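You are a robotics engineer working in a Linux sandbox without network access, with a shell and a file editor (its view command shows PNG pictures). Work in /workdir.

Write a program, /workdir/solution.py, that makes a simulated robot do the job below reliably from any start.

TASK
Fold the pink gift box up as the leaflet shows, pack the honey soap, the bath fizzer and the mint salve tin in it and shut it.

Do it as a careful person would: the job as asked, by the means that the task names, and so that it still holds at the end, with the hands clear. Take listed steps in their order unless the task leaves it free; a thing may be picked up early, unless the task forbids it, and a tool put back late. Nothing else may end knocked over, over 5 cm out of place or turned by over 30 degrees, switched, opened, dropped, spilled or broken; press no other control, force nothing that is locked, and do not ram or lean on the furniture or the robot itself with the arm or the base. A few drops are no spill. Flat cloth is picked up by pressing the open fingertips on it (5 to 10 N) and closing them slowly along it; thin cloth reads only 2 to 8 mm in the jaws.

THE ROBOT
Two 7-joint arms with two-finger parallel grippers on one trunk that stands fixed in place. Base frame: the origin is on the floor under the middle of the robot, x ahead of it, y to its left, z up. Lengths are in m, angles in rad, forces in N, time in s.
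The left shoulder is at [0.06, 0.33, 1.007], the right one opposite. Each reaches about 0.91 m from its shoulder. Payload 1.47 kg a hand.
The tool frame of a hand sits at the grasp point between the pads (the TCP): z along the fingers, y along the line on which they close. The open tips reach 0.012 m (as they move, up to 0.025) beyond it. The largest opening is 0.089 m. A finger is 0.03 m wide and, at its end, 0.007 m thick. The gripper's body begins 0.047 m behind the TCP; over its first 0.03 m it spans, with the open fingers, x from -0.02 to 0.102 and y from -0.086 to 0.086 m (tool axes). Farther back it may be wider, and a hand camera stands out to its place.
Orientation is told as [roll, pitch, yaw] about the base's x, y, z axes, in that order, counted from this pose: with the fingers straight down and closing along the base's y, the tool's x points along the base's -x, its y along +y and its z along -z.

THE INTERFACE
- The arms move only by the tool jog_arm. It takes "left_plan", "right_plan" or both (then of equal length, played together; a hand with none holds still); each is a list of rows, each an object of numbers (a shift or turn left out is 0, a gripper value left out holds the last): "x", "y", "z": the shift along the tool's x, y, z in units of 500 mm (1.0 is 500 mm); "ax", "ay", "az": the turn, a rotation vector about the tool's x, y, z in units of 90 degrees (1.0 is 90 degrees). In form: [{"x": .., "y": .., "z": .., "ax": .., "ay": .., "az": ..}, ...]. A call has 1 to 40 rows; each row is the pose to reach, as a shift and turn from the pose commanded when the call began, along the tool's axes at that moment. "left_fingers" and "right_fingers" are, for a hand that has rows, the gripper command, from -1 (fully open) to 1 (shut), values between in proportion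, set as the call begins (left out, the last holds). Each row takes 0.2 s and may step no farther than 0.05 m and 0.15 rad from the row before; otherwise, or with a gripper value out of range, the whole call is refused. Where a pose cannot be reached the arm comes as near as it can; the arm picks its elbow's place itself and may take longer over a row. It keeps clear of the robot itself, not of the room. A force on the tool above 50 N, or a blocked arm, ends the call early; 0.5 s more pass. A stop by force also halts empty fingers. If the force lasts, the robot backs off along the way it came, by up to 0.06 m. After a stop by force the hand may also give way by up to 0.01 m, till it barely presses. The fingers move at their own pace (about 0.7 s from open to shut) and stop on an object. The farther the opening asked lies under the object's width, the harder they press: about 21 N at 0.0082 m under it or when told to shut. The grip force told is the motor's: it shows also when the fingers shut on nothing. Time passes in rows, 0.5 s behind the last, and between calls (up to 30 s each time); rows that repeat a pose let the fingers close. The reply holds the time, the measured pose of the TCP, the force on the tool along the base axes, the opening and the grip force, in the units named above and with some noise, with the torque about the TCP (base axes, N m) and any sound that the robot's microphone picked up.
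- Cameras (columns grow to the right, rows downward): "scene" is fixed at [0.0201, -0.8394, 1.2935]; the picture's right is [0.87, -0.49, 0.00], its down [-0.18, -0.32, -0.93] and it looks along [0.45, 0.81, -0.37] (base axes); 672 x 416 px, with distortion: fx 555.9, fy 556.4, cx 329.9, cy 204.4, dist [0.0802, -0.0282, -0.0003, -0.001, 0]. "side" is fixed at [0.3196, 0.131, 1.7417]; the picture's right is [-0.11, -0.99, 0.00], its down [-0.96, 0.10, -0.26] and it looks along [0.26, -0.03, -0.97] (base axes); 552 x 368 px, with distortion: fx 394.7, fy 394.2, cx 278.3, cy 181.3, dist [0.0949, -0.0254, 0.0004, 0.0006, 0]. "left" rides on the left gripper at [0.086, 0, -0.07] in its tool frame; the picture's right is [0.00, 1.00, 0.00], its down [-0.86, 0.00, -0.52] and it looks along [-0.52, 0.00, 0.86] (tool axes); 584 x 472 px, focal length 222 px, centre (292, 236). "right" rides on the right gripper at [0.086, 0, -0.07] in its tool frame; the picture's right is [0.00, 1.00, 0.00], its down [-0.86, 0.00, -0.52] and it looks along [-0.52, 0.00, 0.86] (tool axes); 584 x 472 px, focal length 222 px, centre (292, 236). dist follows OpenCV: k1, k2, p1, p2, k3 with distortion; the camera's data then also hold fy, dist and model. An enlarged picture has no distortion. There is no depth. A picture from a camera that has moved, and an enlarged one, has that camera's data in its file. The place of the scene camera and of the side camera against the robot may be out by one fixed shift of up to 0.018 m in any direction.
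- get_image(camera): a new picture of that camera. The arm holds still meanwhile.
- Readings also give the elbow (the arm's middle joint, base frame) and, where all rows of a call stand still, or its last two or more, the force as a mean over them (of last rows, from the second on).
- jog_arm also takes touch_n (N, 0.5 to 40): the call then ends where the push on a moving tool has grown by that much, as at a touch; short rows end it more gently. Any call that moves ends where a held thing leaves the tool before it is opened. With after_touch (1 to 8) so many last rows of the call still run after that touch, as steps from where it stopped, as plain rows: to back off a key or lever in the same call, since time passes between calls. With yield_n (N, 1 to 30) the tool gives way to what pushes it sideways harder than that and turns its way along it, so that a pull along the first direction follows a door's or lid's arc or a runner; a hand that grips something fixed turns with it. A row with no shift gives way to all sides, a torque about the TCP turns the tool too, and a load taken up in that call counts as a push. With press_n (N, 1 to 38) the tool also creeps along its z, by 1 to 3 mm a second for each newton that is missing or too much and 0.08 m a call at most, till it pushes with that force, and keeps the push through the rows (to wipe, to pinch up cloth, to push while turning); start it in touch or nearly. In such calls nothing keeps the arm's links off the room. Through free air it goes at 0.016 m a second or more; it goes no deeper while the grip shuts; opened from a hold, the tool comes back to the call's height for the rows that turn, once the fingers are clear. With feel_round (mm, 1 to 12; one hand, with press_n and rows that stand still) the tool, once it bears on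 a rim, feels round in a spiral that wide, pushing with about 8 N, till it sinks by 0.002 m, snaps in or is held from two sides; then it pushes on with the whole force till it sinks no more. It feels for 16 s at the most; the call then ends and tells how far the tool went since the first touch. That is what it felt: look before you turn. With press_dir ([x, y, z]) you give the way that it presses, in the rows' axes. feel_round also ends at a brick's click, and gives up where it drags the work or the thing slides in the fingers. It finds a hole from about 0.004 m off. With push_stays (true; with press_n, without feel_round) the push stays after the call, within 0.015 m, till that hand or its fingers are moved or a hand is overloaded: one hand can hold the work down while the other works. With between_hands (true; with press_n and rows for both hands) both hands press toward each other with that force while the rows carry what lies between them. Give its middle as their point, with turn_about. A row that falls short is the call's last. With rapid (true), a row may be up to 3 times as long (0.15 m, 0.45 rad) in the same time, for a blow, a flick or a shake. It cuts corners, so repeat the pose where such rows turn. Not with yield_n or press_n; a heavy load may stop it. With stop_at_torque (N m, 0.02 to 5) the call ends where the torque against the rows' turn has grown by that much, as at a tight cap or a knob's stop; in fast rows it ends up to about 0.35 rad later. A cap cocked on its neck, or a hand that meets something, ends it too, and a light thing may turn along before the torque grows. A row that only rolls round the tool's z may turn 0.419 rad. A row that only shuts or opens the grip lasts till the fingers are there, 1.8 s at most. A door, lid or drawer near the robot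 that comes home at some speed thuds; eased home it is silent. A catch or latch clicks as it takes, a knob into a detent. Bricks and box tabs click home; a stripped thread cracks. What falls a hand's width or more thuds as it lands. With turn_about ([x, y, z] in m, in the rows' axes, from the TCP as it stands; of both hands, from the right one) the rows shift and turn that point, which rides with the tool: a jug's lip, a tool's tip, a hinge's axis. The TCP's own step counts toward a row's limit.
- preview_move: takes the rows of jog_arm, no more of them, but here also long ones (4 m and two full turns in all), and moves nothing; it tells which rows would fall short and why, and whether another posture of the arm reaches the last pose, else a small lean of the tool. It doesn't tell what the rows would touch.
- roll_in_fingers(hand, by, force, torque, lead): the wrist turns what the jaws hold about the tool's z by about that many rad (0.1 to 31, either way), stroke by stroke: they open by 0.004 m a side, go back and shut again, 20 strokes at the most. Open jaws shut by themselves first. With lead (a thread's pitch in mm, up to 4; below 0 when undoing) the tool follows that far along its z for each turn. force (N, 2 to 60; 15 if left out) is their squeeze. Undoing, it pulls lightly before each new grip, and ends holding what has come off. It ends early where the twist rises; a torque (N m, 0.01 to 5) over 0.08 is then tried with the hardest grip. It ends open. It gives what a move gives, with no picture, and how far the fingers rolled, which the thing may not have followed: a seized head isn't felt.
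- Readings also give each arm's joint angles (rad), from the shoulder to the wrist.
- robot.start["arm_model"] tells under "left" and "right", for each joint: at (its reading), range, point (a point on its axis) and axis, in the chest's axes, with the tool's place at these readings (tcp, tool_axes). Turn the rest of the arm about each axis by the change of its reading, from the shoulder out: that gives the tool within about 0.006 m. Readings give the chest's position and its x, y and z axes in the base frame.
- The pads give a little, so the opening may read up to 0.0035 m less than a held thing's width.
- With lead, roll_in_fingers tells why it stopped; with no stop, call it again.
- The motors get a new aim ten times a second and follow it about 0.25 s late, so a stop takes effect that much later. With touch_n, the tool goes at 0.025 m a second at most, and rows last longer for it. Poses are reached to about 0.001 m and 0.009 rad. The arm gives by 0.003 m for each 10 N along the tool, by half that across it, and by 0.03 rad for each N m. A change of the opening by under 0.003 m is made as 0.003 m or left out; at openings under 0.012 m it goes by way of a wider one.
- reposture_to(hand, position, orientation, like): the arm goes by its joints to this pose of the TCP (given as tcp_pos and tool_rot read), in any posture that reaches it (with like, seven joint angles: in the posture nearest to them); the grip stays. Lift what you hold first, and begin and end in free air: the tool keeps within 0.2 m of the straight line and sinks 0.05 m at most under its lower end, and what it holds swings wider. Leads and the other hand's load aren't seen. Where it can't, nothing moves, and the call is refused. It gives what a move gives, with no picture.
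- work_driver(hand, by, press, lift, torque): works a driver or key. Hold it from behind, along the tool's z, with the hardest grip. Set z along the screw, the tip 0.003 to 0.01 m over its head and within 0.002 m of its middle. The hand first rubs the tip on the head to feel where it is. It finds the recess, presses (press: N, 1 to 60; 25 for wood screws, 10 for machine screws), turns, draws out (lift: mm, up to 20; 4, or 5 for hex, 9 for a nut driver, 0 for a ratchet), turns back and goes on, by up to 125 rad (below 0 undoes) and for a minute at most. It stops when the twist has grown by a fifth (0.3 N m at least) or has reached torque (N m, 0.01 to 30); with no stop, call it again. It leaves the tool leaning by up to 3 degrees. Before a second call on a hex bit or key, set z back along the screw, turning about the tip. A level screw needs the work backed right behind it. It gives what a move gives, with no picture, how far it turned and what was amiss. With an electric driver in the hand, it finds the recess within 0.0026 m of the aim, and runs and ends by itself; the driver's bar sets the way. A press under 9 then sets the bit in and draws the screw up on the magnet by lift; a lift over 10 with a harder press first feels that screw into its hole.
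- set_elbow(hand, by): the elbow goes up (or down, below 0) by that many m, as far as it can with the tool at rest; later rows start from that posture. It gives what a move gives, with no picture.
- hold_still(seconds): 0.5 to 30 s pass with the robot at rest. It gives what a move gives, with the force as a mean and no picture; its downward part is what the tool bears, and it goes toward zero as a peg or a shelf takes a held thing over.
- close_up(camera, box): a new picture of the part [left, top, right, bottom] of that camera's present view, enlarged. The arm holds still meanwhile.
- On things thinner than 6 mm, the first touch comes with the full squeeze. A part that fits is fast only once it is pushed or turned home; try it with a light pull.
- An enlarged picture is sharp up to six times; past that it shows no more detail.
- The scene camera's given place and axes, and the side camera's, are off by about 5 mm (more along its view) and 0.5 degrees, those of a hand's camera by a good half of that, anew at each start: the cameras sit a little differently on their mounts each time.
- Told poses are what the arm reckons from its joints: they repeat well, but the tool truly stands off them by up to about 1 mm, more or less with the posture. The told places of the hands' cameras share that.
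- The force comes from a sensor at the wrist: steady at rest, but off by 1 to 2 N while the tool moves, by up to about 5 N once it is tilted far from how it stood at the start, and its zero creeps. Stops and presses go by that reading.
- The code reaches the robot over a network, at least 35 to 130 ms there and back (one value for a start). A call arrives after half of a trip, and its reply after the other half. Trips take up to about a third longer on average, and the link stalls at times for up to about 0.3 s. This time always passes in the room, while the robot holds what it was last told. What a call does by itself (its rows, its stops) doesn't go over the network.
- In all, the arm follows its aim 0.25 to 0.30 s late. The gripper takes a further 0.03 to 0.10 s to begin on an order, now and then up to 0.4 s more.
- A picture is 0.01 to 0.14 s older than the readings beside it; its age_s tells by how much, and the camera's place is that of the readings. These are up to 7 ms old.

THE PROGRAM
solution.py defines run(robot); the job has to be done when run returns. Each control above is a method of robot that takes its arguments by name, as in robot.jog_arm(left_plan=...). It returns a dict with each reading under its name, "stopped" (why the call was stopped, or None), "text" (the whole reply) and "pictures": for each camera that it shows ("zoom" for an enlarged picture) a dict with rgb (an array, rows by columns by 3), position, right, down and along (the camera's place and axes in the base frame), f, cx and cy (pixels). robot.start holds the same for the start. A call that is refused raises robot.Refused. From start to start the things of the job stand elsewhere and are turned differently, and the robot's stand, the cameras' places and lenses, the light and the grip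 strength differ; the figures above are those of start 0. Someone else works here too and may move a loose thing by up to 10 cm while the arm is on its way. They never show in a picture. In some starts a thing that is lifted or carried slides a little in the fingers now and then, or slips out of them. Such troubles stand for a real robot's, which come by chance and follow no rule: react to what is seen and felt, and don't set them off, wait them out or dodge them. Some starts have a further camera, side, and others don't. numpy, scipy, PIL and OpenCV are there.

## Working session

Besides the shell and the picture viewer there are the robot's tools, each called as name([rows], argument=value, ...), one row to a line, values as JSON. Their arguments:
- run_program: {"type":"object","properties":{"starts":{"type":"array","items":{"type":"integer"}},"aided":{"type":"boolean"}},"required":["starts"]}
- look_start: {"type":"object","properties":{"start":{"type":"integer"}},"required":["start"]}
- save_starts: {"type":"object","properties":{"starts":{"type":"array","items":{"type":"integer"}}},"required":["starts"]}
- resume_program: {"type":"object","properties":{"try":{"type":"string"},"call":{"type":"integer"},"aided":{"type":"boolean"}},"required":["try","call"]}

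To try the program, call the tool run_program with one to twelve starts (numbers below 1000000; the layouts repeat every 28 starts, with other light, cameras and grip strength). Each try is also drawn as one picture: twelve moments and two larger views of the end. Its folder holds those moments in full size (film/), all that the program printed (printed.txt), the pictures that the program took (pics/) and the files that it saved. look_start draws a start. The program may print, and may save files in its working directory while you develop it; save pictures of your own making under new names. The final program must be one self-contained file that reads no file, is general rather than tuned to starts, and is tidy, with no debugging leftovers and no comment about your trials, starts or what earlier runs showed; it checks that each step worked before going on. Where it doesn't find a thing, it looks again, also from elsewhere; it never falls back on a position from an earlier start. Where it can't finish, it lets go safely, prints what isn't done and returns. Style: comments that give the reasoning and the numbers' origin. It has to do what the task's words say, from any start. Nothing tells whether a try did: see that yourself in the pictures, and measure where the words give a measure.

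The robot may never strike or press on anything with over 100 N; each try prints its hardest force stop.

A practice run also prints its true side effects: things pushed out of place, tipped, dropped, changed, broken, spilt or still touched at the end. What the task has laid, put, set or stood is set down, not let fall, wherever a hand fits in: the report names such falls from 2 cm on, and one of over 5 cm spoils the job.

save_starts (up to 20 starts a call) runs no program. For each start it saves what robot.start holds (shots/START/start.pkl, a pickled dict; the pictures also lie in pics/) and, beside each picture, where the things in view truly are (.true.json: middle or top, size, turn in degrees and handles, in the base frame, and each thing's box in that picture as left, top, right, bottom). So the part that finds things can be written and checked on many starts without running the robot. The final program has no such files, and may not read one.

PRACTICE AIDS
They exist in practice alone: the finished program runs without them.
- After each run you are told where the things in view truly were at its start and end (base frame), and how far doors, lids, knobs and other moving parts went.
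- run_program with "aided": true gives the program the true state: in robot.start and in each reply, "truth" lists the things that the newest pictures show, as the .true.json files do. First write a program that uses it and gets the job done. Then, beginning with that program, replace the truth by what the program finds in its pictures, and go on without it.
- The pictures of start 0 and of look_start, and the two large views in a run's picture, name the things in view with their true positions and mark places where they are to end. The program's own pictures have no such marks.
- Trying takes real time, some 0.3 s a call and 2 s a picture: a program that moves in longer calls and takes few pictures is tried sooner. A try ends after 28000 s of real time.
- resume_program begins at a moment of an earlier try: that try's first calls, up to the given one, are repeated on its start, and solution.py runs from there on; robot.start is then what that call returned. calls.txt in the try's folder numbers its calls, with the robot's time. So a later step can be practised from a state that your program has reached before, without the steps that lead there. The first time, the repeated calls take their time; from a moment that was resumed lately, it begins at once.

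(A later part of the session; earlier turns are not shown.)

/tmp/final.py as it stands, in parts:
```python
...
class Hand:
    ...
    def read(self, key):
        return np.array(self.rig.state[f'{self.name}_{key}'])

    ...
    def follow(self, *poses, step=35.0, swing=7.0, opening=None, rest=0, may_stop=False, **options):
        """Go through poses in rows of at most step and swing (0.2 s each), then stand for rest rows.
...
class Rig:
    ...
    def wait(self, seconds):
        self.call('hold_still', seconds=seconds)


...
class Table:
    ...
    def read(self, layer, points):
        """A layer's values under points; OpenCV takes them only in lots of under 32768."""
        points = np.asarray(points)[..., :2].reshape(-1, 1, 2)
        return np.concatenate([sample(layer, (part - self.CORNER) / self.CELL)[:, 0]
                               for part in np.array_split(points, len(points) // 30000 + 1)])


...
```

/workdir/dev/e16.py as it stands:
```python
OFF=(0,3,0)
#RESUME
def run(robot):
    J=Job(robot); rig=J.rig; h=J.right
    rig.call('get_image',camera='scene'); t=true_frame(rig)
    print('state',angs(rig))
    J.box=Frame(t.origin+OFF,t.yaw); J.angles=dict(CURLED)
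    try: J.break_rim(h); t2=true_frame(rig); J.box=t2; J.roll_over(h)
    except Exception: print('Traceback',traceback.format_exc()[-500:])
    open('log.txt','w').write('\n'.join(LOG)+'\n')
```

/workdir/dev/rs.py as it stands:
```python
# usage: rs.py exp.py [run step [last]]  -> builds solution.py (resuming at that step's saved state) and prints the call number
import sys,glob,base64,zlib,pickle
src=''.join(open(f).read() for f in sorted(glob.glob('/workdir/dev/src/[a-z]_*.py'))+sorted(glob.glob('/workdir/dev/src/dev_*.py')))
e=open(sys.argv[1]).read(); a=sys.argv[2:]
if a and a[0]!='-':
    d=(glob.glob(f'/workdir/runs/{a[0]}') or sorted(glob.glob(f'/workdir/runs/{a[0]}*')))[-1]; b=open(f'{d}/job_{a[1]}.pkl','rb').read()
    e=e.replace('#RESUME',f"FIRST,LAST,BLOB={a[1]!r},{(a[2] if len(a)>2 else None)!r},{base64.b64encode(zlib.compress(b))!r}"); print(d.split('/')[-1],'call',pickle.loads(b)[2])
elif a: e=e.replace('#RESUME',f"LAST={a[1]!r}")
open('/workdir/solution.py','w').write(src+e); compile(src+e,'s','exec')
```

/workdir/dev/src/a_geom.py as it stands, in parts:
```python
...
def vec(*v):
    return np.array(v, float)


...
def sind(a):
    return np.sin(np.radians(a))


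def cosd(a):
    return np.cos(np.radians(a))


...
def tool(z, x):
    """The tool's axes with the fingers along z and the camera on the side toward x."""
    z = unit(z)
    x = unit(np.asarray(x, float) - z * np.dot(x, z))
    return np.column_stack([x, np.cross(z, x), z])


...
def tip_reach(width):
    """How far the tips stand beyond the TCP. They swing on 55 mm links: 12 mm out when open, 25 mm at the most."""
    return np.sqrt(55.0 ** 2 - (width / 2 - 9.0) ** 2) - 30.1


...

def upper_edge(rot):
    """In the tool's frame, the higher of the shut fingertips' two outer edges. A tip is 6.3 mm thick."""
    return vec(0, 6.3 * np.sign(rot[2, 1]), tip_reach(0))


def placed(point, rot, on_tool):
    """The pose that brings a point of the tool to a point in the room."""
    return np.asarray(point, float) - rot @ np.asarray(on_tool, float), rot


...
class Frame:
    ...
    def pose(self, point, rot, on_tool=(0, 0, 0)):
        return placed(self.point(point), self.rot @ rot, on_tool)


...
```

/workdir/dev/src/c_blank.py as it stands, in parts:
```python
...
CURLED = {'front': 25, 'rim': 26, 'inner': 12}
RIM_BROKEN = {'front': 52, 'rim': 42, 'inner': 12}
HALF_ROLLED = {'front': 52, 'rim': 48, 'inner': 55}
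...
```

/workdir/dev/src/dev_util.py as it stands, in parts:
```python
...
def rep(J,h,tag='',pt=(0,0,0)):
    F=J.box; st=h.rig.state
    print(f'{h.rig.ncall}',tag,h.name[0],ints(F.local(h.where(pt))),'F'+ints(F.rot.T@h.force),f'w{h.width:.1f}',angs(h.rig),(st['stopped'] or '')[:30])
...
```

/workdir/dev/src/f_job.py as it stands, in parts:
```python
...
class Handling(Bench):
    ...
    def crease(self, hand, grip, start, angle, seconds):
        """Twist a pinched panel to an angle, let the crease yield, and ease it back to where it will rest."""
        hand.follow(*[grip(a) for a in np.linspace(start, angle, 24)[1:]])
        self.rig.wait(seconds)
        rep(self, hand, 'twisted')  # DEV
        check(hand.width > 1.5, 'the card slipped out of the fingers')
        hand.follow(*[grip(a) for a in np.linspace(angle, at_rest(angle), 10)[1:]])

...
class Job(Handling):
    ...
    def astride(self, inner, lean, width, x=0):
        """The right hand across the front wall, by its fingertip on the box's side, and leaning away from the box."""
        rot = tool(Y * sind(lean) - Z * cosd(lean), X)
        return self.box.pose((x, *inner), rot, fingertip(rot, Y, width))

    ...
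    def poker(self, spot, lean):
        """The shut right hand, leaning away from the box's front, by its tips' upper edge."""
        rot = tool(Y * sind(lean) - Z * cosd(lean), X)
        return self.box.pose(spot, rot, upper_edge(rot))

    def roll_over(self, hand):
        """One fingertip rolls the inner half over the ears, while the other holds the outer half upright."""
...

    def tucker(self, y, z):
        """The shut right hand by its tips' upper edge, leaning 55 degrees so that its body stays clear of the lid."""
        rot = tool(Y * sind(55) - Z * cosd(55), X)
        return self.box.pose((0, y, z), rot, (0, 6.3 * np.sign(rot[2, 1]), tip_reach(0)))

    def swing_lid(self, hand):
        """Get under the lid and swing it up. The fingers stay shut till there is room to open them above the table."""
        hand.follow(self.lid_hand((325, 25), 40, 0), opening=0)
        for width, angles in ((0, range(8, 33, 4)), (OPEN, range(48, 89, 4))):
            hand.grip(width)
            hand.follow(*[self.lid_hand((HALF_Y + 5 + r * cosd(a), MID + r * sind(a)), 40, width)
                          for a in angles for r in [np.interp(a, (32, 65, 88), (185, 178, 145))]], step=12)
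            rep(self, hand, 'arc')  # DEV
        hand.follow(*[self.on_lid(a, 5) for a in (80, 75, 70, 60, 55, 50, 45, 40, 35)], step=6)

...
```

```bash
cd /workdir && grep -n "def break_rim" -A42 dev/src/f_job.py; sed -i 's/^OFF=.*/OFF=(0,3,0)/' dev/e16.py; python3 dev/rs.py dev/e16.py
```

```text
749:    def break_rim(self, hand):
750-        """Bend the rim's crease by itself, so that it is the one that gives in the roll.
751-
752-        A crease that has yielded takes a third less to bend again (0.16 N m against 0.22). Were that true only of the
753-        inner half's, all of the roll would go into it, and the tabs would end up hanging over their slots. So the ends
754-        of the shut fingers press on the rim's far corner, where they have no lever on that crease.
755-        """
756-        hand.follow(self.poker((0, -185, 110), 20), opening=0, rest=3)
757-        zero = hand.force
758-        hand.follow(*[self.poker((0, y, z), 50) for y, z in ((-185, 35), (-104, 35), (-83, 42), (-83, 55), (-74, 66))],
759-                    step=8)
760-        rep(self, hand, 'up', upper_edge(hand.aim[1]))  # DEV
761-        aim = vec(0, -68, 58)
762-        hand.follow(self.poker((0, -69, 63), 35), self.poker(aim, 20), step=2, swing=3, rest=2)
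763-        rep(self, hand, 'on', upper_edge(hand.aim[1]))  # DEV
764-        for _ in range(7):
765-            x, y, z = (zero - hand.force) @ self.box.rot
766-            short = -70.5 - self.box.local(hand.where(upper_edge(hand.aim[1])))[1]
767-            aim += (-x / 2.5, min(short, (8 - y) / 2.5), -min((30 + z) / 2, 4))
768-            hand.follow(self.poker(aim, 20), step=2, rest=2)
769-            rep(self, hand, f'rim {aim}', upper_edge(hand.aim[1]))  # DEV
770-        self.rig.wait(4)
771-        rep(self, hand, 'held', upper_edge(hand.aim[1]))  # DEV
772-        hand.follow(*[self.poker((0, y, z), 20) for y, z in ((-74, 61), (-120, 60))], self.poker((0, -180, 110), 1), step=8)
773-        rep(self, hand, 'free', (0, 0, tip_reach(0)))  # DEV
774-        self.angles |= RIM_BROKEN | {'inner': self.angles['inner']}
775-
776-    def poker(self, spot, lean):
777-        """The shut right hand, leaning away from the box's front, by its tips' upper edge."""
778-        rot = tool(Y * sind(lean) - Z * cosd(lean), X)
779-        return self.box.pose(spot, rot, upper_edge(rot))
780-
781-    def roll_over(self, hand):
782-        """One fingertip rolls the inner half over the ears, while the other holds the outer half upright."""
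783-        def spread(*steps):
784-            """Each step gives the places of both tips, from which the hand's lean and opening follow."""
785-            for inner, outer in steps:
786-                span = vec(*inner) - outer
787-                width, lean = np.linalg.norm(span), np.degrees(np.arctan2(span[1], span[0]))
788-                hand.follow(self.astride(inner, lean, width), step=3, swing=4, opening=width)
789-                rep(self, hand, 'rolled', fingertip(hand.aim[1], Y, hand.width))  # DEV
790-
791-        hand.follow(self.astride((-175, 110), 45, 50), opening=50)
```

resume_program(try="061_start1125", call=228, aided=true)

```text
start 1125: the program ran to its end; ended at 549 s after 43 calls; force stops 0; side effects: gift box is still touched; picture: runs/068_start1125/film.png
truly, at the start (base frame, m): pink gift box middle [0.58, 0.18, 0.741], turned -21.0 degrees; honey soap middle [0.601, -0.079, 0.75], turned 67.0 degrees; pink gift box inside top [0.581, 0.181, 0.743], turned -21.0 degrees; bath fizzer middle [0.53, -0.171, 0.75], turned -113.0 degrees; mint salve tin middle [0.699, -0.148, 0.749], turned 121.0 degrees; pink gift box left front ear middle [0.438, 0.118, 0.741], turned to -0.0 degrees (shut 90.0, open 0.0); pink gift box left side middle [0.476, 0.219, 0.741], turned to 0.0 degrees (shut 90.0, open 0.0); pink gift box front wall middle [0.543, 0.08, 0.741], turned to -0.0 degrees (shut 90.0, open 0.0); pink gift box wall top middle [0.533, 0.054, 0.741], turned to -0.0 degrees (shut 90.0, open 0.0); pink gift box inner wall middle [0.523, 0.028, 0.741], turned to 0.0 degrees (shut 90.0, open 0.0); pink gift box left back ear middle [0.513, 0.318, 0.741], turned to 0.0 degrees (shut 90.0, open 0.0);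 pink gift box back wall middle [0.617, 0.279, 0.741], turned to -0.0 degrees (shut 90.0, open 0.0); pink gift box right front ear middle [0.646, 0.04, 0.741], turned to -0.0 degrees (shut 90.0, open 0.0); pink gift box right side middle [0.684, 0.141, 0.741], turned to 0.0 degrees (shut 90.0, open 0.0); pink gift box left lid wing middle [0.559, 0.412, 0.741], turned to 0.0 degrees (shut 90.0, open 0.0); pink gift box right back ear middle [0.721, 0.24, 0.741], turned to 0.0 degrees (shut 90.0, open 0.0)
truly, at the end (base frame, m): pink gift box middle [0.518, 0.107, 0.741], turned -1.0 degrees; honey soap middle [0.625, -0.237, 0.75], turned 45.0 degrees; pink gift box inside top [0.518, 0.109, 0.743], turned -1.0 degrees; bath fizzer middle [0.53, -0.171, 0.75], turned -113.0 degrees; mint salve tin middle [0.699, -0.148, 0.749], turned 121.0 degrees; pink gift box back wall middle [0.521, 0.213, 0.742], turned to 0.0 degrees (shut 90.0, open 0.0); pink gift box wall top middle [0.517, 0.028, 0.791], turned to 88.1 degrees (shut 90.0, open 0.0); pink gift box left side middle [0.432, 0.109, 0.766], turned to 89.5 degrees (shut 90.0, open 0.0); pink gift box right side middle [0.605, 0.105, 0.766], turned to 89.7 degrees (shut 90.0, open 0.0); pink gift box inner wall middle [0.517, 0.032, 0.767], turned to 91.0 degrees (shut 90.0, open 0.0); pink gift box front wall middle [0.517, 0.025, 0.766], turned to 89.4 degrees (shut 90.0, open 0.0); pink gift box left back ear middle [0.429, 0.214, 0.766], turned to -9.9 degrees (shut 90.0, open 0.0); pink gift box right back ear middle [0.613, 0.21, 0.766], turned to -11.6 degrees (shut 90.0, open 0.0); pink gift box left front ear middle [0.459, 0.03, 0.766], turned to 89.6 degrees (shut 90.0, open 0.0); pink gift box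 right front ear middle [0.574, 0.027, 0.766], turned to 89.6 degrees (shut 90.0, open 0.0); pink gift box lid middle [0.523, 0.314, 0.742], turned to -0.0 degrees (shut 90.0, open 0.0)
truly, parts that move: pink gift box left front ear turns from 90 (shut) to 0 (open) degrees: -0 at the start, -0 to 93.7 on the way, 89.6 at the end; pink gift box left side turns from 90 (shut) to 0 (open) degrees: 0 at the start, 0 to 90.1 on the way, 89.5 at the end; pink gift box front wall turns from 90 (shut) to 0 (open) degrees: -0 at the start, -0 to 90.6 on the way, 89.4 at the end; pink gift box wall top turns from 90 (shut) to 0 (open) degrees: -0 at the start, -0 to 97.3 on the way, 88.1 at the end; pink gift box inner wall turns from 90 (shut) to 0 (open) degrees: 0 at the start, 0 to 109.2 on the way, 91 at the end; pink gift box left back ear turns from 90 (shut) to 0 (open) degrees: 0 at the start, -9.9 to 0 on the way, -9.9 at the end; pink gift box back wall turns from 90 (shut) to 0 (open) degrees: -0 at the start, -0 to -0 on the way, 0 at the end; pink gift box right front ear turns from 90 (shut) to 0 (open) degrees: -0 at the start, -0 to 91.9 on the way, 89.6 at the end
```

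```bash
cd /workdir && cat $(ls -d runs/0* | tail -1)/log.txt | grep -v ALARM; sed -i 's/^OFF=.*/OFF=(0,-3,0)/' dev/e16.py; python3 dev/rs.py dev/e16.py
```

```text
state RS=88 LS=87 RFE=87 LFE=87 RBE=-12 LBE=-10 FW=24 WT=13 IW=23 box=518,108,741,-1,0
3 up r 1,-76,66 F0,-3,1 w0.0 RFE=90 LFE=90 FW=90 WT=18 IW=24 
4 on r 2,-69,62 F-1,-5,8 w0.0 WT=30 IW=37 
5 rim [ -0.7 -69.1  54. ] r 1,-69,62 F-1,-4,11 w0.0 WT=32 
6 rim [ -1.4 -70.5  50. ] r 2,-69,61 F-1,-2,16 w0.0 WT=36 
7 rim [ -2.1 -72.4  46. ] r 2,-68,60 F-1,0,19 w0.0 WT=41 
8 rim [ -2.5 -74.8  42. ] r 2,-70,56 F-0,1,18 w0.0 LFE=89 FW=86 WT=74 IW=34 
9 rim [ -2.8 -75.4  38. ] r 2,-69,55 F-2,1,22 w0.0 LS=88 WT=81 IW=33 
10 rim [ -3.6 -76.7  34. ] r 2,-69,54 F-1,3,25 w0.0 RS=89 LS=89 WT=88 IW=32 
11 rim [ -4.3 -78.2  31.2] r 1,-69,53 F-1,4,28 w0.0 WT=91 
12 held r 1,-68,53 F-1,5,28 w0.0 FW=87 WT=92 
13 free r 1,-187,110 F0,1,0 w0.0 RS=88 LS=87 RFE=87 LFE=87 FW=51 WT=53 IW=27 
16 rolled r 1,-92,74 F0,1,1 w36.9  
17 rolled r 0,-77,66 F0,0,1 w30.8 RFE=88 FW=76 
18 rolled r 0,-73,61 F0,-1,2 w28.1 LFE=89 FW=84 
19 rolled r 0,-69,57 F1,-0,3 w28.1 RFE=89 FW=88 WT=56 
20 rolled r 1,-67,53 F1,-1,5 w28.5 LFE=91 FW=89 WT=69 IW=29 
21 rolled r 1,-67,50 F1,-1,7 w28.5 LS=88 RFE=91 WT=78 IW=31 
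23 rolled r -0,-59,50 F-0,-0,2 w33.4 RFE=89 LFE=89 FW=87 WT=72 
24 rolled r -0,-39,45 F-0,-1,1 w47.1 IW=33 
25 rolled r 1,-39,34 F0,-1,3 w44.5 RFE=92 LFE=94 FW=91 WT=79 IW=37 
27 rolled r 1,-46,23 F0,-1,4 w37.6 RS=89 LS=89 RFE=90 LFE=91 WT=91 IW=43 
28 rolled r 0,-51,16 F1,1,2 w32.3 WT=96 IW=49 
29 rolled r -0,-57,13 F-1,-0,5 w26.2 LFE=90 WT=97 IW=58 
35 squeezed r -0,-75,13 F3,10,1 w9.1 WT=71 IW=109 box=518,107,741,-1,0 
36 clicks 0 r -0,-75,12 F-11,-1,29 w9.5 WT=79 IW=102 
42 clicks 2 r 0,-76,52 F-7,-4,18 w0.0 WT=88 IW=91 
```

resume_program(try="061_start1125", call=228, aided=true)

```text
start 1125: the program ran to its end; ended at 544 s after 43 calls; force stops 1, the hardest at 69 N; side effects: gift box is still touched; picture: runs/069_start1125/film.png
truly, at the start (base frame, m): pink gift box middle [0.58, 0.18, 0.741], turned -21.0 degrees; honey soap middle [0.601, -0.079, 0.75], turned 67.0 degrees; pink gift box inside top [0.581, 0.181, 0.743], turned -21.0 degrees; bath fizzer middle [0.53, -0.171, 0.75], turned -113.0 degrees; mint salve tin middle [0.699, -0.148, 0.749], turned 121.0 degrees; pink gift box left front ear middle [0.438, 0.118, 0.741], turned to -0.0 degrees (shut 90.0, open 0.0); pink gift box left side middle [0.476, 0.219, 0.741], turned to 0.0 degrees (shut 90.0, open 0.0); pink gift box front wall middle [0.543, 0.08, 0.741], turned to -0.0 degrees (shut 90.0, open 0.0); pink gift box wall top middle [0.533, 0.054, 0.741], turned to -0.0 degrees (shut 90.0, open 0.0); pink gift box inner wall middle [0.523, 0.028, 0.741], turned to 0.0 degrees (shut 90.0, open 0.0); pink gift box left back ear middle [0.513, 0.318, 0.741], turned to 0.0 degrees (shut 90.0, open 0.0); pink gift box back wall middle [0.617, 0.279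, 0.741], turned to -0.0 degrees (shut 90.0, open 0.0); pink gift box right front ear middle [0.646, 0.04, 0.741], turned to -0.0 degrees (shut 90.0, open 0.0); pink gift box right side middle [0.684, 0.141, 0.741], turned to 0.0 degrees (shut 90.0, open 0.0); pink gift box left lid wing middle [0.559, 0.412, 0.741], turned to 0.0 degrees (shut 90.0, open 0.0); pink gift box right back ear middle [0.721, 0.24, 0.741], turned to 0.0 degrees (shut 90.0, open 0.0)
truly, at the end (base frame, m): pink gift box middle [0.518, 0.114, 0.741], turned -1.0 degrees; honey soap middle [0.625, -0.237, 0.75], turned 45.0 degrees; pink gift box inside top [0.518, 0.116, 0.743], turned -1.0 degrees; bath fizzer middle [0.53, -0.171, 0.75], turned -113.0 degrees; mint salve tin middle [0.699, -0.148, 0.749], turned 121.0 degrees; pink gift box back wall middle [0.519, 0.22, 0.741], turned to 0.0 degrees (shut 90.0, open 0.0); pink gift box wall top middle [0.517, 0.036, 0.791], turned to 89.4 degrees (shut 90.0, open 0.0); pink gift box right side middle [0.605, 0.113, 0.766], turned to 89.2 degrees (shut 90.0, open 0.0); pink gift box left side middle [0.431, 0.115, 0.766], turned to 89.2 degrees (shut 90.0, open 0.0); pink gift box inner wall middle [0.517, 0.04, 0.766], turned to 89.8 degrees (shut 90.0, open 0.0); pink gift box front wall middle [0.517, 0.032, 0.766], turned to 89.4 degrees (shut 90.0, open 0.0); pink gift box left front ear middle [0.46, 0.036, 0.766], turned to 89.6 degrees (shut 90.0, open 0.0); pink gift box right front ear middle [0.575, 0.035, 0.766], turned to 89.6 degrees (shut 90.0, open 0.0); pink gift box left back ear middle [0.428, 0.221, 0.766], turned to -9.9 degrees (shut 90.0, open 0.0); pink gift box right back ear middle [0.612, 0.218, 0.766],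 turned to -11.6 degrees (shut 90.0, open 0.0); pink gift box lid middle [0.521, 0.321, 0.741], turned to -0.0 degrees (shut 90.0, open 0.0)
truly, parts that move: pink gift box left front ear turns from 90 (shut) to 0 (open) degrees: -0 at the start, -0 to 92.7 on the way, 89.6 at the end; pink gift box left side turns from 90 (shut) to 0 (open) degrees: 0 at the start, 0 to 89.9 on the way, 89.2 at the end; pink gift box front wall turns from 90 (shut) to 0 (open) degrees: -0 at the start, -0 to 90.6 on the way, 89.4 at the end; pink gift box wall top turns from 90 (shut) to 0 (open) degrees: -0 at the start, -0 to 95.8 on the way, 89.4 at the end; pink gift box inner wall turns from 90 (shut) to 0 (open) degrees: 0 at the start, 0 to 108.8 on the way, 89.8 at the end; pink gift box left back ear turns from 90 (shut) to 0 (open) degrees: 0 at the start, -9.9 to 0 on the way, -9.9 at the end; pink gift box back wall turns from 90 (shut) to 0 (open) degrees: -0 at the start, -0 to 1.2 on the way, 0 at the end; pink gift box right front ear turns from 90 (shut) to 0 (open) degrees: -0 at the start, -0 to 92.4 on the way, 89.6 at the end
```

```bash
cd /workdir && cat $(ls -d runs/0* | tail -1)/log.txt | grep -v ALARM; sed -i 's/^OFF=.*/OFF=(0,0,0)/' dev/e16.py; python3 dev/rs.py dev/e16.py
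```

```text
state RS=88 LS=87 RFE=87 LFE=87 RBE=-12 LBE=-10 FW=24 WT=13 IW=23 box=518,108,741,-1,0
3 up r 0,-75,66 F1,-0,1 w0.0 RFE=89 LFE=89 FW=86 WT=15 IW=24 
4 on r 0,-69,62 F-1,-2,8 w0.0 FW=90 WT=23 IW=31 
5 rim [ -0.6 -69.5  54. ] r 0,-69,61 F-2,-2,13 w0.0 WT=26 IW=33 
6 rim [ -1.4 -71.4  50. ] r 0,-68,61 F-2,-0,16 w0.0  
7 rim [ -2.2 -73.4  46. ] r 1,-69,60 F-2,1,21 w0.0 WT=28 IW=34 
8 rim [ -3.2 -75.2  42. ] r 1,-70,60 F-3,1,26 w0.0  
9 rim [ -4.5 -76.1  39.5] r 1,-70,60 F-2,2,28 w0.0 FW=90 WT=29 
10 rim [ -5.3 -76.3  38.1] r 1,-70,60 F-1,1,29 w0.0  
11 rim [ -5.9 -76.6  37.2] r 1,-70,60 F-0,2,30 w0.0 WT=31 
12 held r -1,-80,48 F0,-0,1 w0.0 WT=18 IW=26 box=518,109,742,-1,0 stopped (right hand): the forc
14 free r -0,-186,110 F0,0,0 w0.0 RFE=87 LFE=87 FW=51 WT=16 box=517,119,741,0,0 
17 rolled r -1,-93,74 F0,1,1 w36.9 FW=69 WT=18 IW=28 
18 rolled r -1,-76,68 F1,0,4 w31.2 RFE=88 LFE=88 FW=80 WT=24 IW=34 
19 rolled r -0,-71,64 F1,-0,6 w28.1 FW=86 WT=26 IW=36 
20 rolled r -0,-67,61 F-0,0,9 w28.5 RFE=90 LFE=90 FW=90 WT=29 IW=38 
21 rolled r -0,-65,58 F-2,-2,13 w29.6 WT=36 IW=46 box=517,120,741,0,0 
22 rolled r -0,-64,57 F-1,-1,15 w32.7 WT=41 IW=50 
24 rolled r 0,-60,54 F-0,-2,6 w35.0 RFE=91 LFE=92 WT=52 IW=44 box=518,120,741,0,0 
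25 rolled r -1,-39,47 F-1,-0,4 w46.7 WT=54 IW=48 
26 rolled r -1,-37,34 F-0,0,4 w46.7 RFE=92 LFE=93 WT=65 IW=52 
28 rolled r -1,-45,20 F-1,1,3 w37.2 LS=89 RFE=91 LFE=91 FW=89 WT=83 IW=56 box=518,121,741,0,0 
29 rolled r 0,-52,16 F0,2,3 w31.2 RS=89 RFE=90 LFE=90 WT=90 IW=59 box=518,120,741,0,0 
30 rolled r 0,-58,12 F-0,2,3 w24.3 LS=90 WT=95 IW=64 
35 squeezed r 0,-79,11 F-1,-0,6 w9.1 FW=90 WT=71 IW=109 box=518,114,741,0,0 
36 clicks 2 r 3,-77,8 F-10,-6,32 w9.1 WT=82 IW=99 box=520,116,742,0,0 
42 clicks 2 r 1,-76,50 F-6,-3,18 w0.0 WT=89 IW=90 box=518,114,741,-1,0 
```

resume_program(try="061_start1125", call=280, aided=true)

```text
start 1125: the program ran to its end; ended at 645 s after 40 calls; force stops 0; side effects: gift box is still touched; picture: runs/070_start1125/film.png
truly, at the start (base frame, m): pink gift box middle [0.58, 0.18, 0.741], turned -21.0 degrees; honey soap middle [0.601, -0.079, 0.75], turned 67.0 degrees; pink gift box inside top [0.581, 0.181, 0.743], turned -21.0 degrees; bath fizzer middle [0.53, -0.171, 0.75], turned -113.0 degrees; mint salve tin middle [0.699, -0.148, 0.749], turned 121.0 degrees; pink gift box left front ear middle [0.438, 0.118, 0.741], turned to -0.0 degrees (shut 90.0, open 0.0); pink gift box left side middle [0.476, 0.219, 0.741], turned to 0.0 degrees (shut 90.0, open 0.0); pink gift box front wall middle [0.543, 0.08, 0.741], turned to -0.0 degrees (shut 90.0, open 0.0); pink gift box wall top middle [0.533, 0.054, 0.741], turned to -0.0 degrees (shut 90.0, open 0.0); pink gift box inner wall middle [0.523, 0.028, 0.741], turned to 0.0 degrees (shut 90.0, open 0.0); pink gift box left back ear middle [0.513, 0.318, 0.741], turned to 0.0 degrees (shut 90.0, open 0.0); pink gift box back wall middle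 [0.617, 0.279, 0.741], turned to -0.0 degrees (shut 90.0, open 0.0); pink gift box right front ear middle [0.646, 0.04, 0.741], turned to -0.0 degrees (shut 90.0, open 0.0); pink gift box right side middle [0.684, 0.141, 0.741], turned to 0.0 degrees (shut 90.0, open 0.0); pink gift box left lid wing middle [0.559, 0.412, 0.741], turned to 0.0 degrees (shut 90.0, open 0.0); pink gift box right back ear middle [0.721, 0.24, 0.741], turned to 0.0 degrees (shut 90.0, open 0.0)
truly, at the end (base frame, m): pink gift box middle [0.515, 0.108, 0.741], turned -2.0 degrees; honey soap middle [0.625, -0.237, 0.75], turned 45.0 degrees; pink gift box inside top [0.515, 0.109, 0.743], turned -2.0 degrees; bath fizzer middle [0.53, -0.171, 0.75], turned -113.0 degrees; mint salve tin middle [0.699, -0.148, 0.749], turned 121.0 degrees; pink gift box back wall middle [0.518, 0.214, 0.742], turned to 0.0 degrees (shut 90.0, open 0.0); pink gift box inner wall middle [0.512, 0.018, 0.796], turned to 73.9 degrees (shut 90.0, open 0.0); pink gift box wall top middle [0.511, -0.004, 0.784], turned to 33.2 degrees (shut 90.0, open 0.0); pink gift box left side middle [0.427, 0.11, 0.766], turned to 87.1 degrees (shut 90.0, open 0.0); pink gift box right side middle [0.602, 0.105, 0.766], turned to 87.7 degrees (shut 90.0, open 0.0); pink gift box front wall middle [0.512, 0.011, 0.761], turned to 52.1 degrees (shut 90.0, open 0.0); pink gift box left back ear middle [0.425, 0.216, 0.766], turned to -9.9 degrees (shut 90.0, open 0.0); pink gift box right back ear middle [0.611, 0.21, 0.766], turned to -11.6 degrees (shut 90.0, open 0.0); pink gift box left front ear middle [0.454, 0.03, 0.767], turned to 87.4 degrees (shut 90.0, open 0.0); pink gift box right front ear middle [0.571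, 0.026, 0.767], turned to 86.7 degrees (shut 90.0, open 0.0); pink gift box lid middle [0.521, 0.315, 0.742], turned to -0.0 degrees (shut 90.0, open 0.0)
truly, parts that move: pink gift box left front ear turns from 90 (shut) to 0 (open) degrees: -0 at the start, -0 to 92.7 on the way, 87.4 at the end; pink gift box left side turns from 90 (shut) to 0 (open) degrees: 0 at the start, 0 to 90.4 on the way, 87.1 at the end; pink gift box front wall turns from 90 (shut) to 0 (open) degrees: -0 at the start, -0 to 90.6 on the way, 52.1 at the end; pink gift box wall top turns from 90 (shut) to 0 (open) degrees: -0 at the start, -0 to 60.3 on the way, 33.2 at the end; pink gift box inner wall turns from 90 (shut) to 0 (open) degrees: 0 at the start, 0 to 124.9 on the way, 73.9 at the end; pink gift box left back ear turns from 90 (shut) to 0 (open) degrees: 0 at the start, -9.9 to 0 on the way, -9.9 at the end; pink gift box back wall turns from 90 (shut) to 0 (open) degrees: -0 at the start, -0 to -0 on the way, 0 at the end; pink gift box right front ear turns from 90 (shut) to 0 (open) degrees: -0 at the start, -0 to 91.9 on the way, 86.7 at the end
```

```bash
cd /workdir && cat $(ls -d runs/0* | tail -1)/log.txt | grep -v ALARM
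```

```text
state RS=88 LS=87 RFE=87 LFE=87 RBE=-12 LBE=-10 FW=52 WT=32 IW=74 box=514,108,741,-1,0
3 up r -1,-74,65 F0,1,2 w0.0 FW=61 WT=33 IW=78 
4 on r -0,-67,58 F1,0,2 w0.0 LFE=89 FW=56 WT=34 IW=84 
5 rim [  0.3 -71.9  54. ] r -1,-69,57 F-1,2,6 w0.0 RFE=86 LFE=86 FW=53 
6 rim [ -0.1 -73.5  50. ] r -1,-69,57 F-2,2,12 w0.0 IW=85 
7 rim [ -0.8 -75.1  46. ] r -1,-69,56 F-1,4,15 w0.0 LS=88 
8 rim [ -1.4 -76.6  42. ] r -1,-69,56 F-3,4,20 w0.0 IW=86 
9 rim [ -2.5 -78.3  38. ] r -1,-69,55 F-3,5,24 w0.0 RS=89 LS=89 RFE=87 LFE=87 IW=87 
10 rim [ -3.7 -80.   34.6] r -1,-69,55 F-2,7,27 w0.0  
11 rim [ -4.6 -81.8  32.7] r -1,-69,55 F-0,10,27 w0.0 RS=90 LS=90 IW=88 box=514,107,741,-1,0 
12 held r -1,-70,54 F-1,8,28 w0.0 FW=52 
13 free r -1,-185,110 F0,1,0 w0.0 RS=88 LS=87 FW=47 WT=32 IW=74 
16 rolled r -0,-92,74 F1,1,1 w37.2 FW=50 box=514,107,741,-2,0 
17 rolled r -0,-76,66 F1,-1,2 w31.2 RFE=88 LFE=88 FW=73 
18 rolled r 0,-72,61 F1,-1,2 w27.4 RFE=89 LFE=89 FW=85 
19 rolled r 0,-69,56 F-0,-2,3 w27.4 FW=87 
20 rolled r 0,-67,52 F1,-2,2 w30.8 FW=83 WT=33 IW=82 
21 rolled r 0,-68,48 F0,-3,4 w28.9 WT=36 IW=92 box=514,108,741,-2,0 
23 rolled r -1,-59,48 F0,-2,-2 w35.0 WT=35 IW=82 
24 rolled r -1,-39,45 F0,-1,-1 w47.1 FW=86 WT=33 IW=77 
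25 rolled r 0,-38,33 F1,-1,2 w44.8 FW=90 WT=36 IW=86 
26 rolled r 0,-46,21 F0,-1,3 w36.5 WT=42 IW=99 
27 rolled r 0,-52,16 F1,-1,3 w30.8 WT=44 IW=106 
28 rolled r 0,-58,12 F1,-1,4 w24.3 WT=46 IW=113 
32 squeezed r -0,-73,9 F1,2,0 w9.1 RFE=90 LFE=90 WT=58 IW=121 
33 clicks 0 r -0,-73,9 F-13,-9,30 w9.1 WT=60 IW=119 
39 clicks 0 r 0,-76,51 F-5,-3,18 w0.0 RS=90 LS=90 RFE=91 LFE=92 FW=52 WT=36 IW=87 box=515,108,741,-2,0 
```

```bash
cd /workdir && python3 - <<'E'
p='dev/src/f_job.py'; s=open(p).read()
a=s.index("    def break_rim(self, hand):"); b=s.index("    def roll_over(self, hand):")
s=s[:a]+'''    def poker(self, y, z, lean, x=0):
        """The shut right hand, leaning away from the box's front, by the upper edge of its tips (6.3 mm thick each)."""
        rot = tool(Y * sind(lean) - Z * cosd(lean), X)
        return self.box.pose((x, y, z), rot, (0, 6.3 * np.sign(rot[2, 1]), tip_reach(0)))

    def break_rim(self, hand):
        """Bend the rim's crease by itself, so that it is the one that gives in the roll.

        A crease that has yielded takes a third less to bend again (0.16 N m against 0.22). Were that true only of the
        inner half's, all of the roll would go into it, and the tabs would end up hanging over their slots. So the ends
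        of the shut fingers press on the rim's far corner, where they have no lever on that crease.
        """
        hand.follow(self.poker(-185, 110, 20), opening=0, rest=3)
        zero = hand.force
        # The wall is pushed up from below till the ears stop it; the fingers then come over that corner, at (-79, 57).
        hand.follow(*[self.poker(y, z, 50) for y, z in ((-185, 35), (-104, 35), (-83, 42), (-83, 55), (-75, 62))],
                    step=8)
        rep(self, hand, 'up')  # DEV
        x, y, z = 0, -68, 56
        hand.follow(self.poker(-70, 60, 35), self.poker(y, z, 20), step=2, swing=3, rest=2)
        rep(self, hand, 'on')  # DEV
        # The rim is 6.7 mm wide, so it yields at about 25 N. A fifth of the push goes inward, to keep the wall from
        # falling away; twice that would force the ears aside. The arm gives 1 mm for about 2 N.
        for newtons in (15, 19, 23, 26, 28, 28):
            missing = vec(0, newtons / 5, -newtons) - (zero - hand.force) @ self.box.rot
            x, y, z = (x, y, z) + np.clip(missing / 2, -3, 3)
            hand.follow(self.poker(y, z, 20, x), step=2, rest=2)
            rep(self, hand, f'rim {x:.0f} {y:.0f} {z:.0f}', (0, 6.3 * np.sign(hand.aim[1][2, 1]), tip_reach(0)))  # DEV
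        self.rig.wait(4)
        rep(self, hand, 'held', (0, 6.3 * np.sign(hand.aim[1][2, 1]), tip_reach(0)))  # DEV
        hand.follow(self.poker(-74, 61, 20), self.poker(-120, 60, 20), self.astride((-185, 110), 0, 0), step=8)
        rep(self, hand, 'free', (0, 0, tip_reach(0)))  # DEV
        self.angles |= RIM_BROKEN | {'inner': self.angles['inner']}

'''+s[b:]
a=s.index("    def tucker(self, y, z):"); b=s.index("    def swing_lid(self, hand):")
s=s[:a]+'''    def tucker(self, y, z):
        """The right hand leans 55 degrees, so that its body stays clear of the lid."""
        return self.poker(y, z, 55)

'''+s[b:]
open(p,'w').write(s)
p='dev/src/a_geom.py'; s=open(p).read()
a=s.index("def upper_edge(rot):"); b=s.index("def placed(point, rot, on_tool):")
s=s[:a]+s[b:]
open(p,'w').write(s)
p='dev/src/c_blank.py'; s=open(p).read()
s=s.replace("RIM_BROKEN = {'front': 52, 'rim': 42, 'inner': 12}","RIM_BROKEN = {'front': 52, 'rim': 52, 'inner': 12}")
open(p,'w').write(s)
E
sed -i 's/^OFF=.*/OFF=(0,-3,0)/' dev/e16.py; python3 dev/rs.py dev/e16.py
```

```text
(no output)
```

resume_program(try="061_start1125", call=228, aided=true)

```text
start 1125: the program ran to its end; ended at 547 s after 43 calls; force stops 0; side effects: gift box is still touched; picture: runs/071_start1125/film.png
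truly, at the start (base frame, m): pink gift box middle [0.58, 0.18, 0.741], turned -21.0 degrees; honey soap middle [0.601, -0.079, 0.75], turned 67.0 degrees; pink gift box inside top [0.581, 0.181, 0.743], turned -21.0 degrees; bath fizzer middle [0.53, -0.171, 0.75], turned -113.0 degrees; mint salve tin middle [0.699, -0.148, 0.749], turned 121.0 degrees; pink gift box left front ear middle [0.438, 0.118, 0.741], turned to -0.0 degrees (shut 90.0, open 0.0); pink gift box left side middle [0.476, 0.219, 0.741], turned to 0.0 degrees (shut 90.0, open 0.0); pink gift box front wall middle [0.543, 0.08, 0.741], turned to -0.0 degrees (shut 90.0, open 0.0); pink gift box wall top middle [0.533, 0.054, 0.741], turned to -0.0 degrees (shut 90.0, open 0.0); pink gift box inner wall middle [0.523, 0.028, 0.741], turned to 0.0 degrees (shut 90.0, open 0.0); pink gift box left back ear middle [0.513, 0.318, 0.741], turned to 0.0 degrees (shut 90.0, open 0.0); pink gift box back wall middle [0.617, 0.279, 0.741], turned to -0.0 degrees (shut 90.0, open 0.0); pink gift box right front ear middle [0.646, 0.04, 0.741], turned to -0.0 degrees (shut 90.0, open 0.0); pink gift box right side middle [0.684, 0.141, 0.741], turned to 0.0 degrees (shut 90.0, open 0.0); pink gift box left lid wing middle [0.559, 0.412, 0.741], turned to 0.0 degrees (shut 90.0, open 0.0); pink gift box right back ear middle [0.721, 0.24, 0.741], turned to 0.0 degrees (shut 90.0, open 0.0)
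truly, at the end (base frame, m): pink gift box middle [0.518, 0.107, 0.741], turned -1.0 degrees; honey soap middle [0.625, -0.237, 0.75], turned 45.0 degrees; pink gift box inside top [0.518, 0.109, 0.743], turned -1.0 degrees; bath fizzer middle [0.53, -0.171, 0.75], turned -113.0 degrees; mint salve tin middle [0.699, -0.148, 0.749], turned 121.0 degrees; pink gift box back wall middle [0.521, 0.213, 0.742], turned to 0.0 degrees (shut 90.0, open 0.0); pink gift box wall top middle [0.516, 0.028, 0.791], turned to 88.0 degrees (shut 90.0, open 0.0); pink gift box left side middle [0.432, 0.109, 0.766], turned to 89.6 degrees (shut 90.0, open 0.0); pink gift box right side middle [0.605, 0.105, 0.766], turned to 89.7 degrees (shut 90.0, open 0.0); pink gift box inner wall middle [0.516, 0.032, 0.767], turned to 91.2 degrees (shut 90.0, open 0.0); pink gift box front wall middle [0.516, 0.025, 0.766], turned to 89.4 degrees (shut 90.0, open 0.0); pink gift box left back ear middle [0.429, 0.215, 0.766], turned to -9.9 degrees (shut 90.0, open 0.0); pink gift box right back ear middle [0.613, 0.21, 0.766], turned to -11.6 degrees (shut 90.0, open 0.0); pink gift box right front ear middle [0.574, 0.027, 0.766], turned to 89.6 degrees (shut 90.0, open 0.0); pink gift box left front ear middle [0.459, 0.03, 0.766], turned to 89.6 degrees (shut 90.0, open 0.0); pink gift box lid middle [0.523, 0.314, 0.742], turned to -0.0 degrees (shut 90.0, open 0.0)
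truly, parts that move: pink gift box left front ear turns from 90 (shut) to 0 (open) degrees: -0 at the start, -0 to 92.4 on the way, 89.6 at the end; pink gift box left side turns from 90 (shut) to 0 (open) degrees: 0 at the start, 0 to 90.1 on the way, 89.6 at the end; pink gift box front wall turns from 90 (shut) to 0 (open) degrees: -0 at the start, -0 to 90.6 on the way, 89.4 at the end; pink gift box wall top turns from 90 (shut) to 0 (open) degrees: -0 at the start, -0 to 97.2 on the way, 88 at the end; pink gift box inner wall turns from 90 (shut) to 0 (open) degrees: 0 at the start, 0 to 109.3 on the way, 91.2 at the end; pink gift box left back ear turns from 90 (shut) to 0 (open) degrees: 0 at the start, -9.9 to 0 on the way, -9.9 at the end; pink gift box back wall turns from 90 (shut) to 0 (open) degrees: -0 at the start, -0 to -0 on the way, 0 at the end; pink gift box right front ear turns from 90 (shut) to 0 (open) degrees: -0 at the start, -0 to 92.5 on the way, 89.6 at the end
```

```bash
cd /workdir && cat $(ls -d runs/0* | tail -1)/log.txt | grep -v ALARM | grep -v rolled; sed -i 's/^OFF=.*/OFF=(0,3,0)/' dev/e16.py; python3 dev/rs.py dev/e16.py
```

```text
state RS=88 LS=87 RFE=87 LFE=87 RBE=-12 LBE=-10 FW=24 WT=13 IW=23 box=518,108,741,-1,0
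3 up r 0,-98,72 F1,-1,1 w0.0 RFE=90 LFE=90 FW=89 WT=15 IW=24 
4 on r 1,-85,80 F-2,-6,8 w0.0 RFE=90 LFE=91 FW=91 WT=25 IW=28 
5 rim -1 -70 53 r 1,-71,60 F-1,-5,11 w0.0 WT=26 
6 rim -2 -71 50 r 1,-71,59 F-2,-5,15 w0.0 WT=28 
7 rim -3 -71 47 r 1,-70,59 F-1,-4,18 w0.0 WT=29 
8 rim -4 -71 44 r 1,-70,59 F-3,-5,22 w0.0 WT=33 
9 rim -5 -71 41 r 1,-70,58 F-1,-4,24 w0.0 WT=36 
10 rim -6 -70 39 r 1,-70,57 F-1,-6,26 w0.0 RFE=92 WT=42 
11 held r 1,-69,57 F0,-4,24 w0.0 WT=53 
12 free r 1,-186,110 F-0,1,0 w0.0 RFE=87 LFE=87 FW=52 WT=26 IW=27 
35 squeezed r 1,-75,14 F2,8,3 w9.5 RFE=90 LFE=90 WT=71 IW=109 box=518,107,741,-1,0 
36 clicks 0 r 1,-75,13 F-10,-2,29 w9.5 FW=90 WT=80 IW=100 
42 clicks 2 r 0,-77,52 F-8,-5,18 w0.0 FW=91 WT=88 IW=91 
```

resume_program(try="061_start1125", call=228, aided=true)

```text
start 1125: the program ran to its end; ended at 544 s after 41 calls; force stops 0; side effects: gift box is still touched; picture: runs/072_start1125/film.png
truly, at the start (base frame, m): pink gift box middle [0.58, 0.18, 0.741], turned -21.0 degrees; honey soap middle [0.601, -0.079, 0.75], turned 67.0 degrees; pink gift box inside top [0.581, 0.181, 0.743], turned -21.0 degrees; bath fizzer middle [0.53, -0.171, 0.75], turned -113.0 degrees; mint salve tin middle [0.699, -0.148, 0.749], turned 121.0 degrees; pink gift box left front ear middle [0.438, 0.118, 0.741], turned to -0.0 degrees (shut 90.0, open 0.0); pink gift box left side middle [0.476, 0.219, 0.741], turned to 0.0 degrees (shut 90.0, open 0.0); pink gift box front wall middle [0.543, 0.08, 0.741], turned to -0.0 degrees (shut 90.0, open 0.0); pink gift box wall top middle [0.533, 0.054, 0.741], turned to -0.0 degrees (shut 90.0, open 0.0); pink gift box inner wall middle [0.523, 0.028, 0.741], turned to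 0.0 degrees (shut 90.0, open 0.0); pink gift box left back ear middle [0.513, 0.318, 0.741], turned to 0.0 degrees (shut 90.0, open 0.0); pink gift box back wall middle [0.617, 0.279, 0.741], turned to -0.0 degrees (shut 90.0, open 0.0); pink gift box right front ear middle [0.646, 0.04, 0.741], turned to -0.0 degrees (shut 90.0, open 0.0); pink gift box right side middle [0.684, 0.141, 0.741], turned to 0.0 degrees (shut 90.0, open 0.0); pink gift box left lid wing middle [0.559, 0.412, 0.741], turned to 0.0 degrees (shut 90.0, open 0.0); pink gift box right back ear middle [0.721, 0.24, 0.741], turned to 0.0 degrees (shut 90.0, open 0.0)
truly, at the end (base frame, m): pink gift box middle [0.518, 0.108, 0.741], turned -1.0 degrees; honey soap middle [0.625, -0.237, 0.75], turned 45.0 degrees; pink gift box inside top [0.518, 0.11, 0.743], turned -1.0 degrees; bath fizzer middle [0.53, -0.171, 0.75], turned -113.0 degrees; mint salve tin middle [0.699, -0.148, 0.749], turned 121.0 degrees; pink gift box back wall middle [0.52, 0.214, 0.742], turned to 0.2 degrees (shut 90.0, open 0.0); pink gift box wall top middle [0.517, 0.029, 0.791], turned to 87.6 degrees (shut 90.0, open 0.0); pink gift box left side middle [0.431, 0.109, 0.766], turned to 89.2 degrees (shut 90.0, open 0.0); pink gift box right side middle [0.605, 0.106, 0.766], turned to 89.3 degrees (shut 90.0, open 0.0); pink gift box inner wall middle [0.517, 0.033, 0.767], turned to 91.5 degrees (shut 90.0, open 0.0); pink gift box front wall middle [0.517, 0.026, 0.766], turned to 89.4 degrees (shut 90.0, open 0.0); pink gift box left back ear middle [0.428, 0.215, 0.766], turned to -9.9 degrees (shut 90.0, open 0.0); pink gift box right back ear middle [0.612, 0.211, 0.766], turned to -11.6 degrees (shut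 90.0, open 0.0); pink gift box right front ear middle [0.574, 0.028, 0.766], turned to 89.6 degrees (shut 90.0, open 0.0); pink gift box left front ear middle [0.459, 0.031, 0.766], turned to 89.6 degrees (shut 90.0, open 0.0); pink gift box lid middle [0.522, 0.315, 0.742], turned to -0.2 degrees (shut 90.0, open 0.0)
truly, parts that move: pink gift box left front ear turns from 90 (shut) to 0 (open) degrees: -0 at the start, -0 to 106 on the way, 89.6 at the end; pink gift box left side turns from 90 (shut) to 0 (open) degrees: 0 at the start, 0 to 90.1 on the way, 89.2 at the end; pink gift box front wall turns from 90 (shut) to 0 (open) degrees: -0 at the start, -0 to 91.2 on the way, 89.4 at the end; pink gift box wall top turns from 90 (shut) to 0 (open) degrees: -0 at the start, -0 to 97.2 on the way, 87.6 at the end; pink gift box inner wall turns from 90 (shut) to 0 (open) degrees: 0 at the start, 0 to 109.2 on the way, 91.5 at the end; pink gift box left back ear turns from 90 (shut) to 0 (open) degrees: 0 at the start, -9.9 to 0 on the way, -9.9 at the end; pink gift box back wall turns from 90 (shut) to 0 (open) degrees: -0 at the start, -0 to 0.2 on the way, 0.2 at the end; pink gift box right front ear turns from 90 (shut) to 0 (open) degrees: -0 at the start, -0 to 106 on the way, 89.6 at the end
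```

```bash
cd /workdir && cat $(ls -d runs/0* | tail -1)/log.txt | grep -v ALARM | grep -v rolled; sed -i 's/^OFF=.*/OFF=(0,0,0)/' dev/e16.py; python3 dev/rs.py dev/e16.py
```

```text
state RS=88 LS=87 RFE=87 LFE=87 RBE=-12 LBE=-10 FW=24 WT=13 IW=23 box=518,108,741,-1,0
3 up r 1,-101,73 F-0,-5,3 w0.0 RFE=91 LFE=91 FW=91 WT=21 IW=25 
4 on r 2,-86,81 F-2,-8,9 w0.0 RFE=106 LFE=106 WT=32 IW=34 
5 rim -1 -71 53 r 2,-72,60 F-0,-6,12 w0.0  
6 rim -1 -72 50 r 2,-72,60 F-1,-5,15 w0.0 WT=35 
7 rim -2 -73 47 r 2,-72,60 F-1,-4,17 w0.0 WT=38 
8 rim -2 -72 44 r 2,-71,59 F-1,-4,21 w0.0 WT=44 
9 rim -3 -72 41 r 2,-70,58 F-1,-2,22 w0.0 RFE=104 LFE=104 WT=59 IW=30 
10 rim -4 -71 38 r 2,-69,56 F-1,-5,25 w0.0 WT=69 IW=26 
11 held r 2,-69,56 F-1,-5,24 w0.0 WT=71 IW=24 
12 free r 1,-186,111 F0,0,0 w0.0 RFE=87 LFE=87 FW=52 WT=39 
33 squeezed r 1,-74,13 F1,4,5 w9.1 RFE=90 LFE=90 WT=71 IW=109 
34 clicks 2 r 1,-74,12 F-10,-4,30 w9.5 WT=80 IW=100 
40 clicks 2 r 0,-76,52 F-7,-4,18 w0.0 FW=91 WT=88 IW=92 
```

resume_program(try="061_start1125", call=280, aided=true)

```text
start 1125: the program ran to its end; ended at 641 s after 40 calls; force stops 0; side effects: gift box is still touched; picture: runs/073_start1125/film.png
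truly, at the start (base frame, m): pink gift box middle [0.58, 0.18, 0.741], turned -21.0 degrees; honey soap middle [0.601, -0.079, 0.75], turned 67.0 degrees; pink gift box inside top [0.581, 0.181, 0.743], turned -21.0 degrees; bath fizzer middle [0.53, -0.171, 0.75], turned -113.0 degrees; mint salve tin middle [0.699, -0.148, 0.749], turned 121.0 degrees; pink gift box left front ear middle [0.438, 0.118, 0.741], turned to -0.0 degrees (shut 90.0, open 0.0); pink gift box left side middle [0.476, 0.219, 0.741], turned to 0.0 degrees (shut 90.0, open 0.0); pink gift box front wall middle [0.543, 0.08, 0.741], turned to -0.0 degrees (shut 90.0, open 0.0); pink gift box wall top middle [0.533, 0.054, 0.741], turned to -0.0 degrees (shut 90.0, open 0.0); pink gift box inner wall middle [0.523, 0.028, 0.741], turned to 0.0 degrees (shut 90.0, open 0.0); pink gift box left back ear middle [0.513, 0.318, 0.741], turned to 0.0 degrees (shut 90.0, open 0.0); pink gift box back wall middle [0.617, 0.279, 0.741], turned to -0.0 degrees (shut 90.0, open 0.0); pink gift box right front ear middle [0.646, 0.04, 0.741], turned to -0.0 degrees (shut 90.0, open 0.0); pink gift box right side middle [0.684, 0.141, 0.741], turned to 0.0 degrees (shut 90.0, open 0.0); pink gift box left lid wing middle [0.559, 0.412, 0.741], turned to 0.0 degrees (shut 90.0, open 0.0); pink gift box right back ear middle [0.721, 0.24, 0.741], turned to 0.0 degrees (shut 90.0, open 0.0)
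truly, at the end (base frame, m): pink gift box middle [0.514, 0.108, 0.741], turned -2.0 degrees; honey soap middle [0.625, -0.237, 0.75], turned 45.0 degrees; pink gift box inside top [0.514, 0.11, 0.743], turned -2.0 degrees; bath fizzer middle [0.53, -0.171, 0.75], turned -113.0 degrees; mint salve tin middle [0.699, -0.148, 0.749], turned 121.0 degrees; pink gift box back wall middle [0.518, 0.215, 0.742], turned to 0.0 degrees (shut 90.0, open 0.0); pink gift box inner wall middle [0.512, 0.021, 0.792], turned to 73.9 degrees (shut 90.0, open 0.0); pink gift box wall top middle [0.511, -0.003, 0.784], turned to 41.7 degrees (shut 90.0, open 0.0); pink gift box left side middle [0.427, 0.111, 0.766], turned to 87.1 degrees (shut 90.0, open 0.0); pink gift box right side middle [0.602, 0.106, 0.766], turned to 87.7 degrees (shut 90.0, open 0.0); pink gift box front wall middle [0.512, 0.012, 0.761], turned to 52.3 degrees (shut 90.0, open 0.0); pink gift box left back ear middle [0.425, 0.216, 0.766], turned to -9.9 degrees (shut 90.0, open 0.0); pink gift box right back ear middle [0.61, 0.211, 0.766], turned to -11.6 degrees (shut 90.0, open 0.0); pink gift box left front ear middle [0.454, 0.031, 0.767], turned to 87.4 degrees (shut 90.0, open 0.0); pink gift box right front ear middle [0.57, 0.027, 0.767], turned to 86.7 degrees (shut 90.0, open 0.0); pink gift box lid middle [0.52, 0.316, 0.742], turned to -0.0 degrees (shut 90.0, open 0.0)
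truly, parts that move: pink gift box left front ear turns from 90 (shut) to 0 (open) degrees: -0 at the start, -0 to 92.5 on the way, 87.4 at the end; pink gift box left side turns from 90 (shut) to 0 (open) degrees: 0 at the start, 0 to 90.2 on the way, 87.1 at the end; pink gift box front wall turns from 90 (shut) to 0 (open) degrees: -0 at the start, -0 to 90.6 on the way, 52.3 at the end; pink gift box wall top turns from 90 (shut) to 0 (open) degrees: -0 at the start, -0 to 76.7 on the way, 41.7 at the end; pink gift box inner wall turns from 90 (shut) to 0 (open) degrees: 0 at the start, 0 to 119 on the way, 73.9 at the end; pink gift box left back ear turns from 90 (shut) to 0 (open) degrees: 0 at the start, -9.9 to 0 on the way, -9.9 at the end; pink gift box back wall turns from 90 (shut) to 0 (open) degrees: -0 at the start, -0 to -0 on the way, 0 at the end; pink gift box right front ear turns from 90 (shut) to 0 (open) degrees: -0 at the start, -0 to 91 on the way, 86.7 at the end
```

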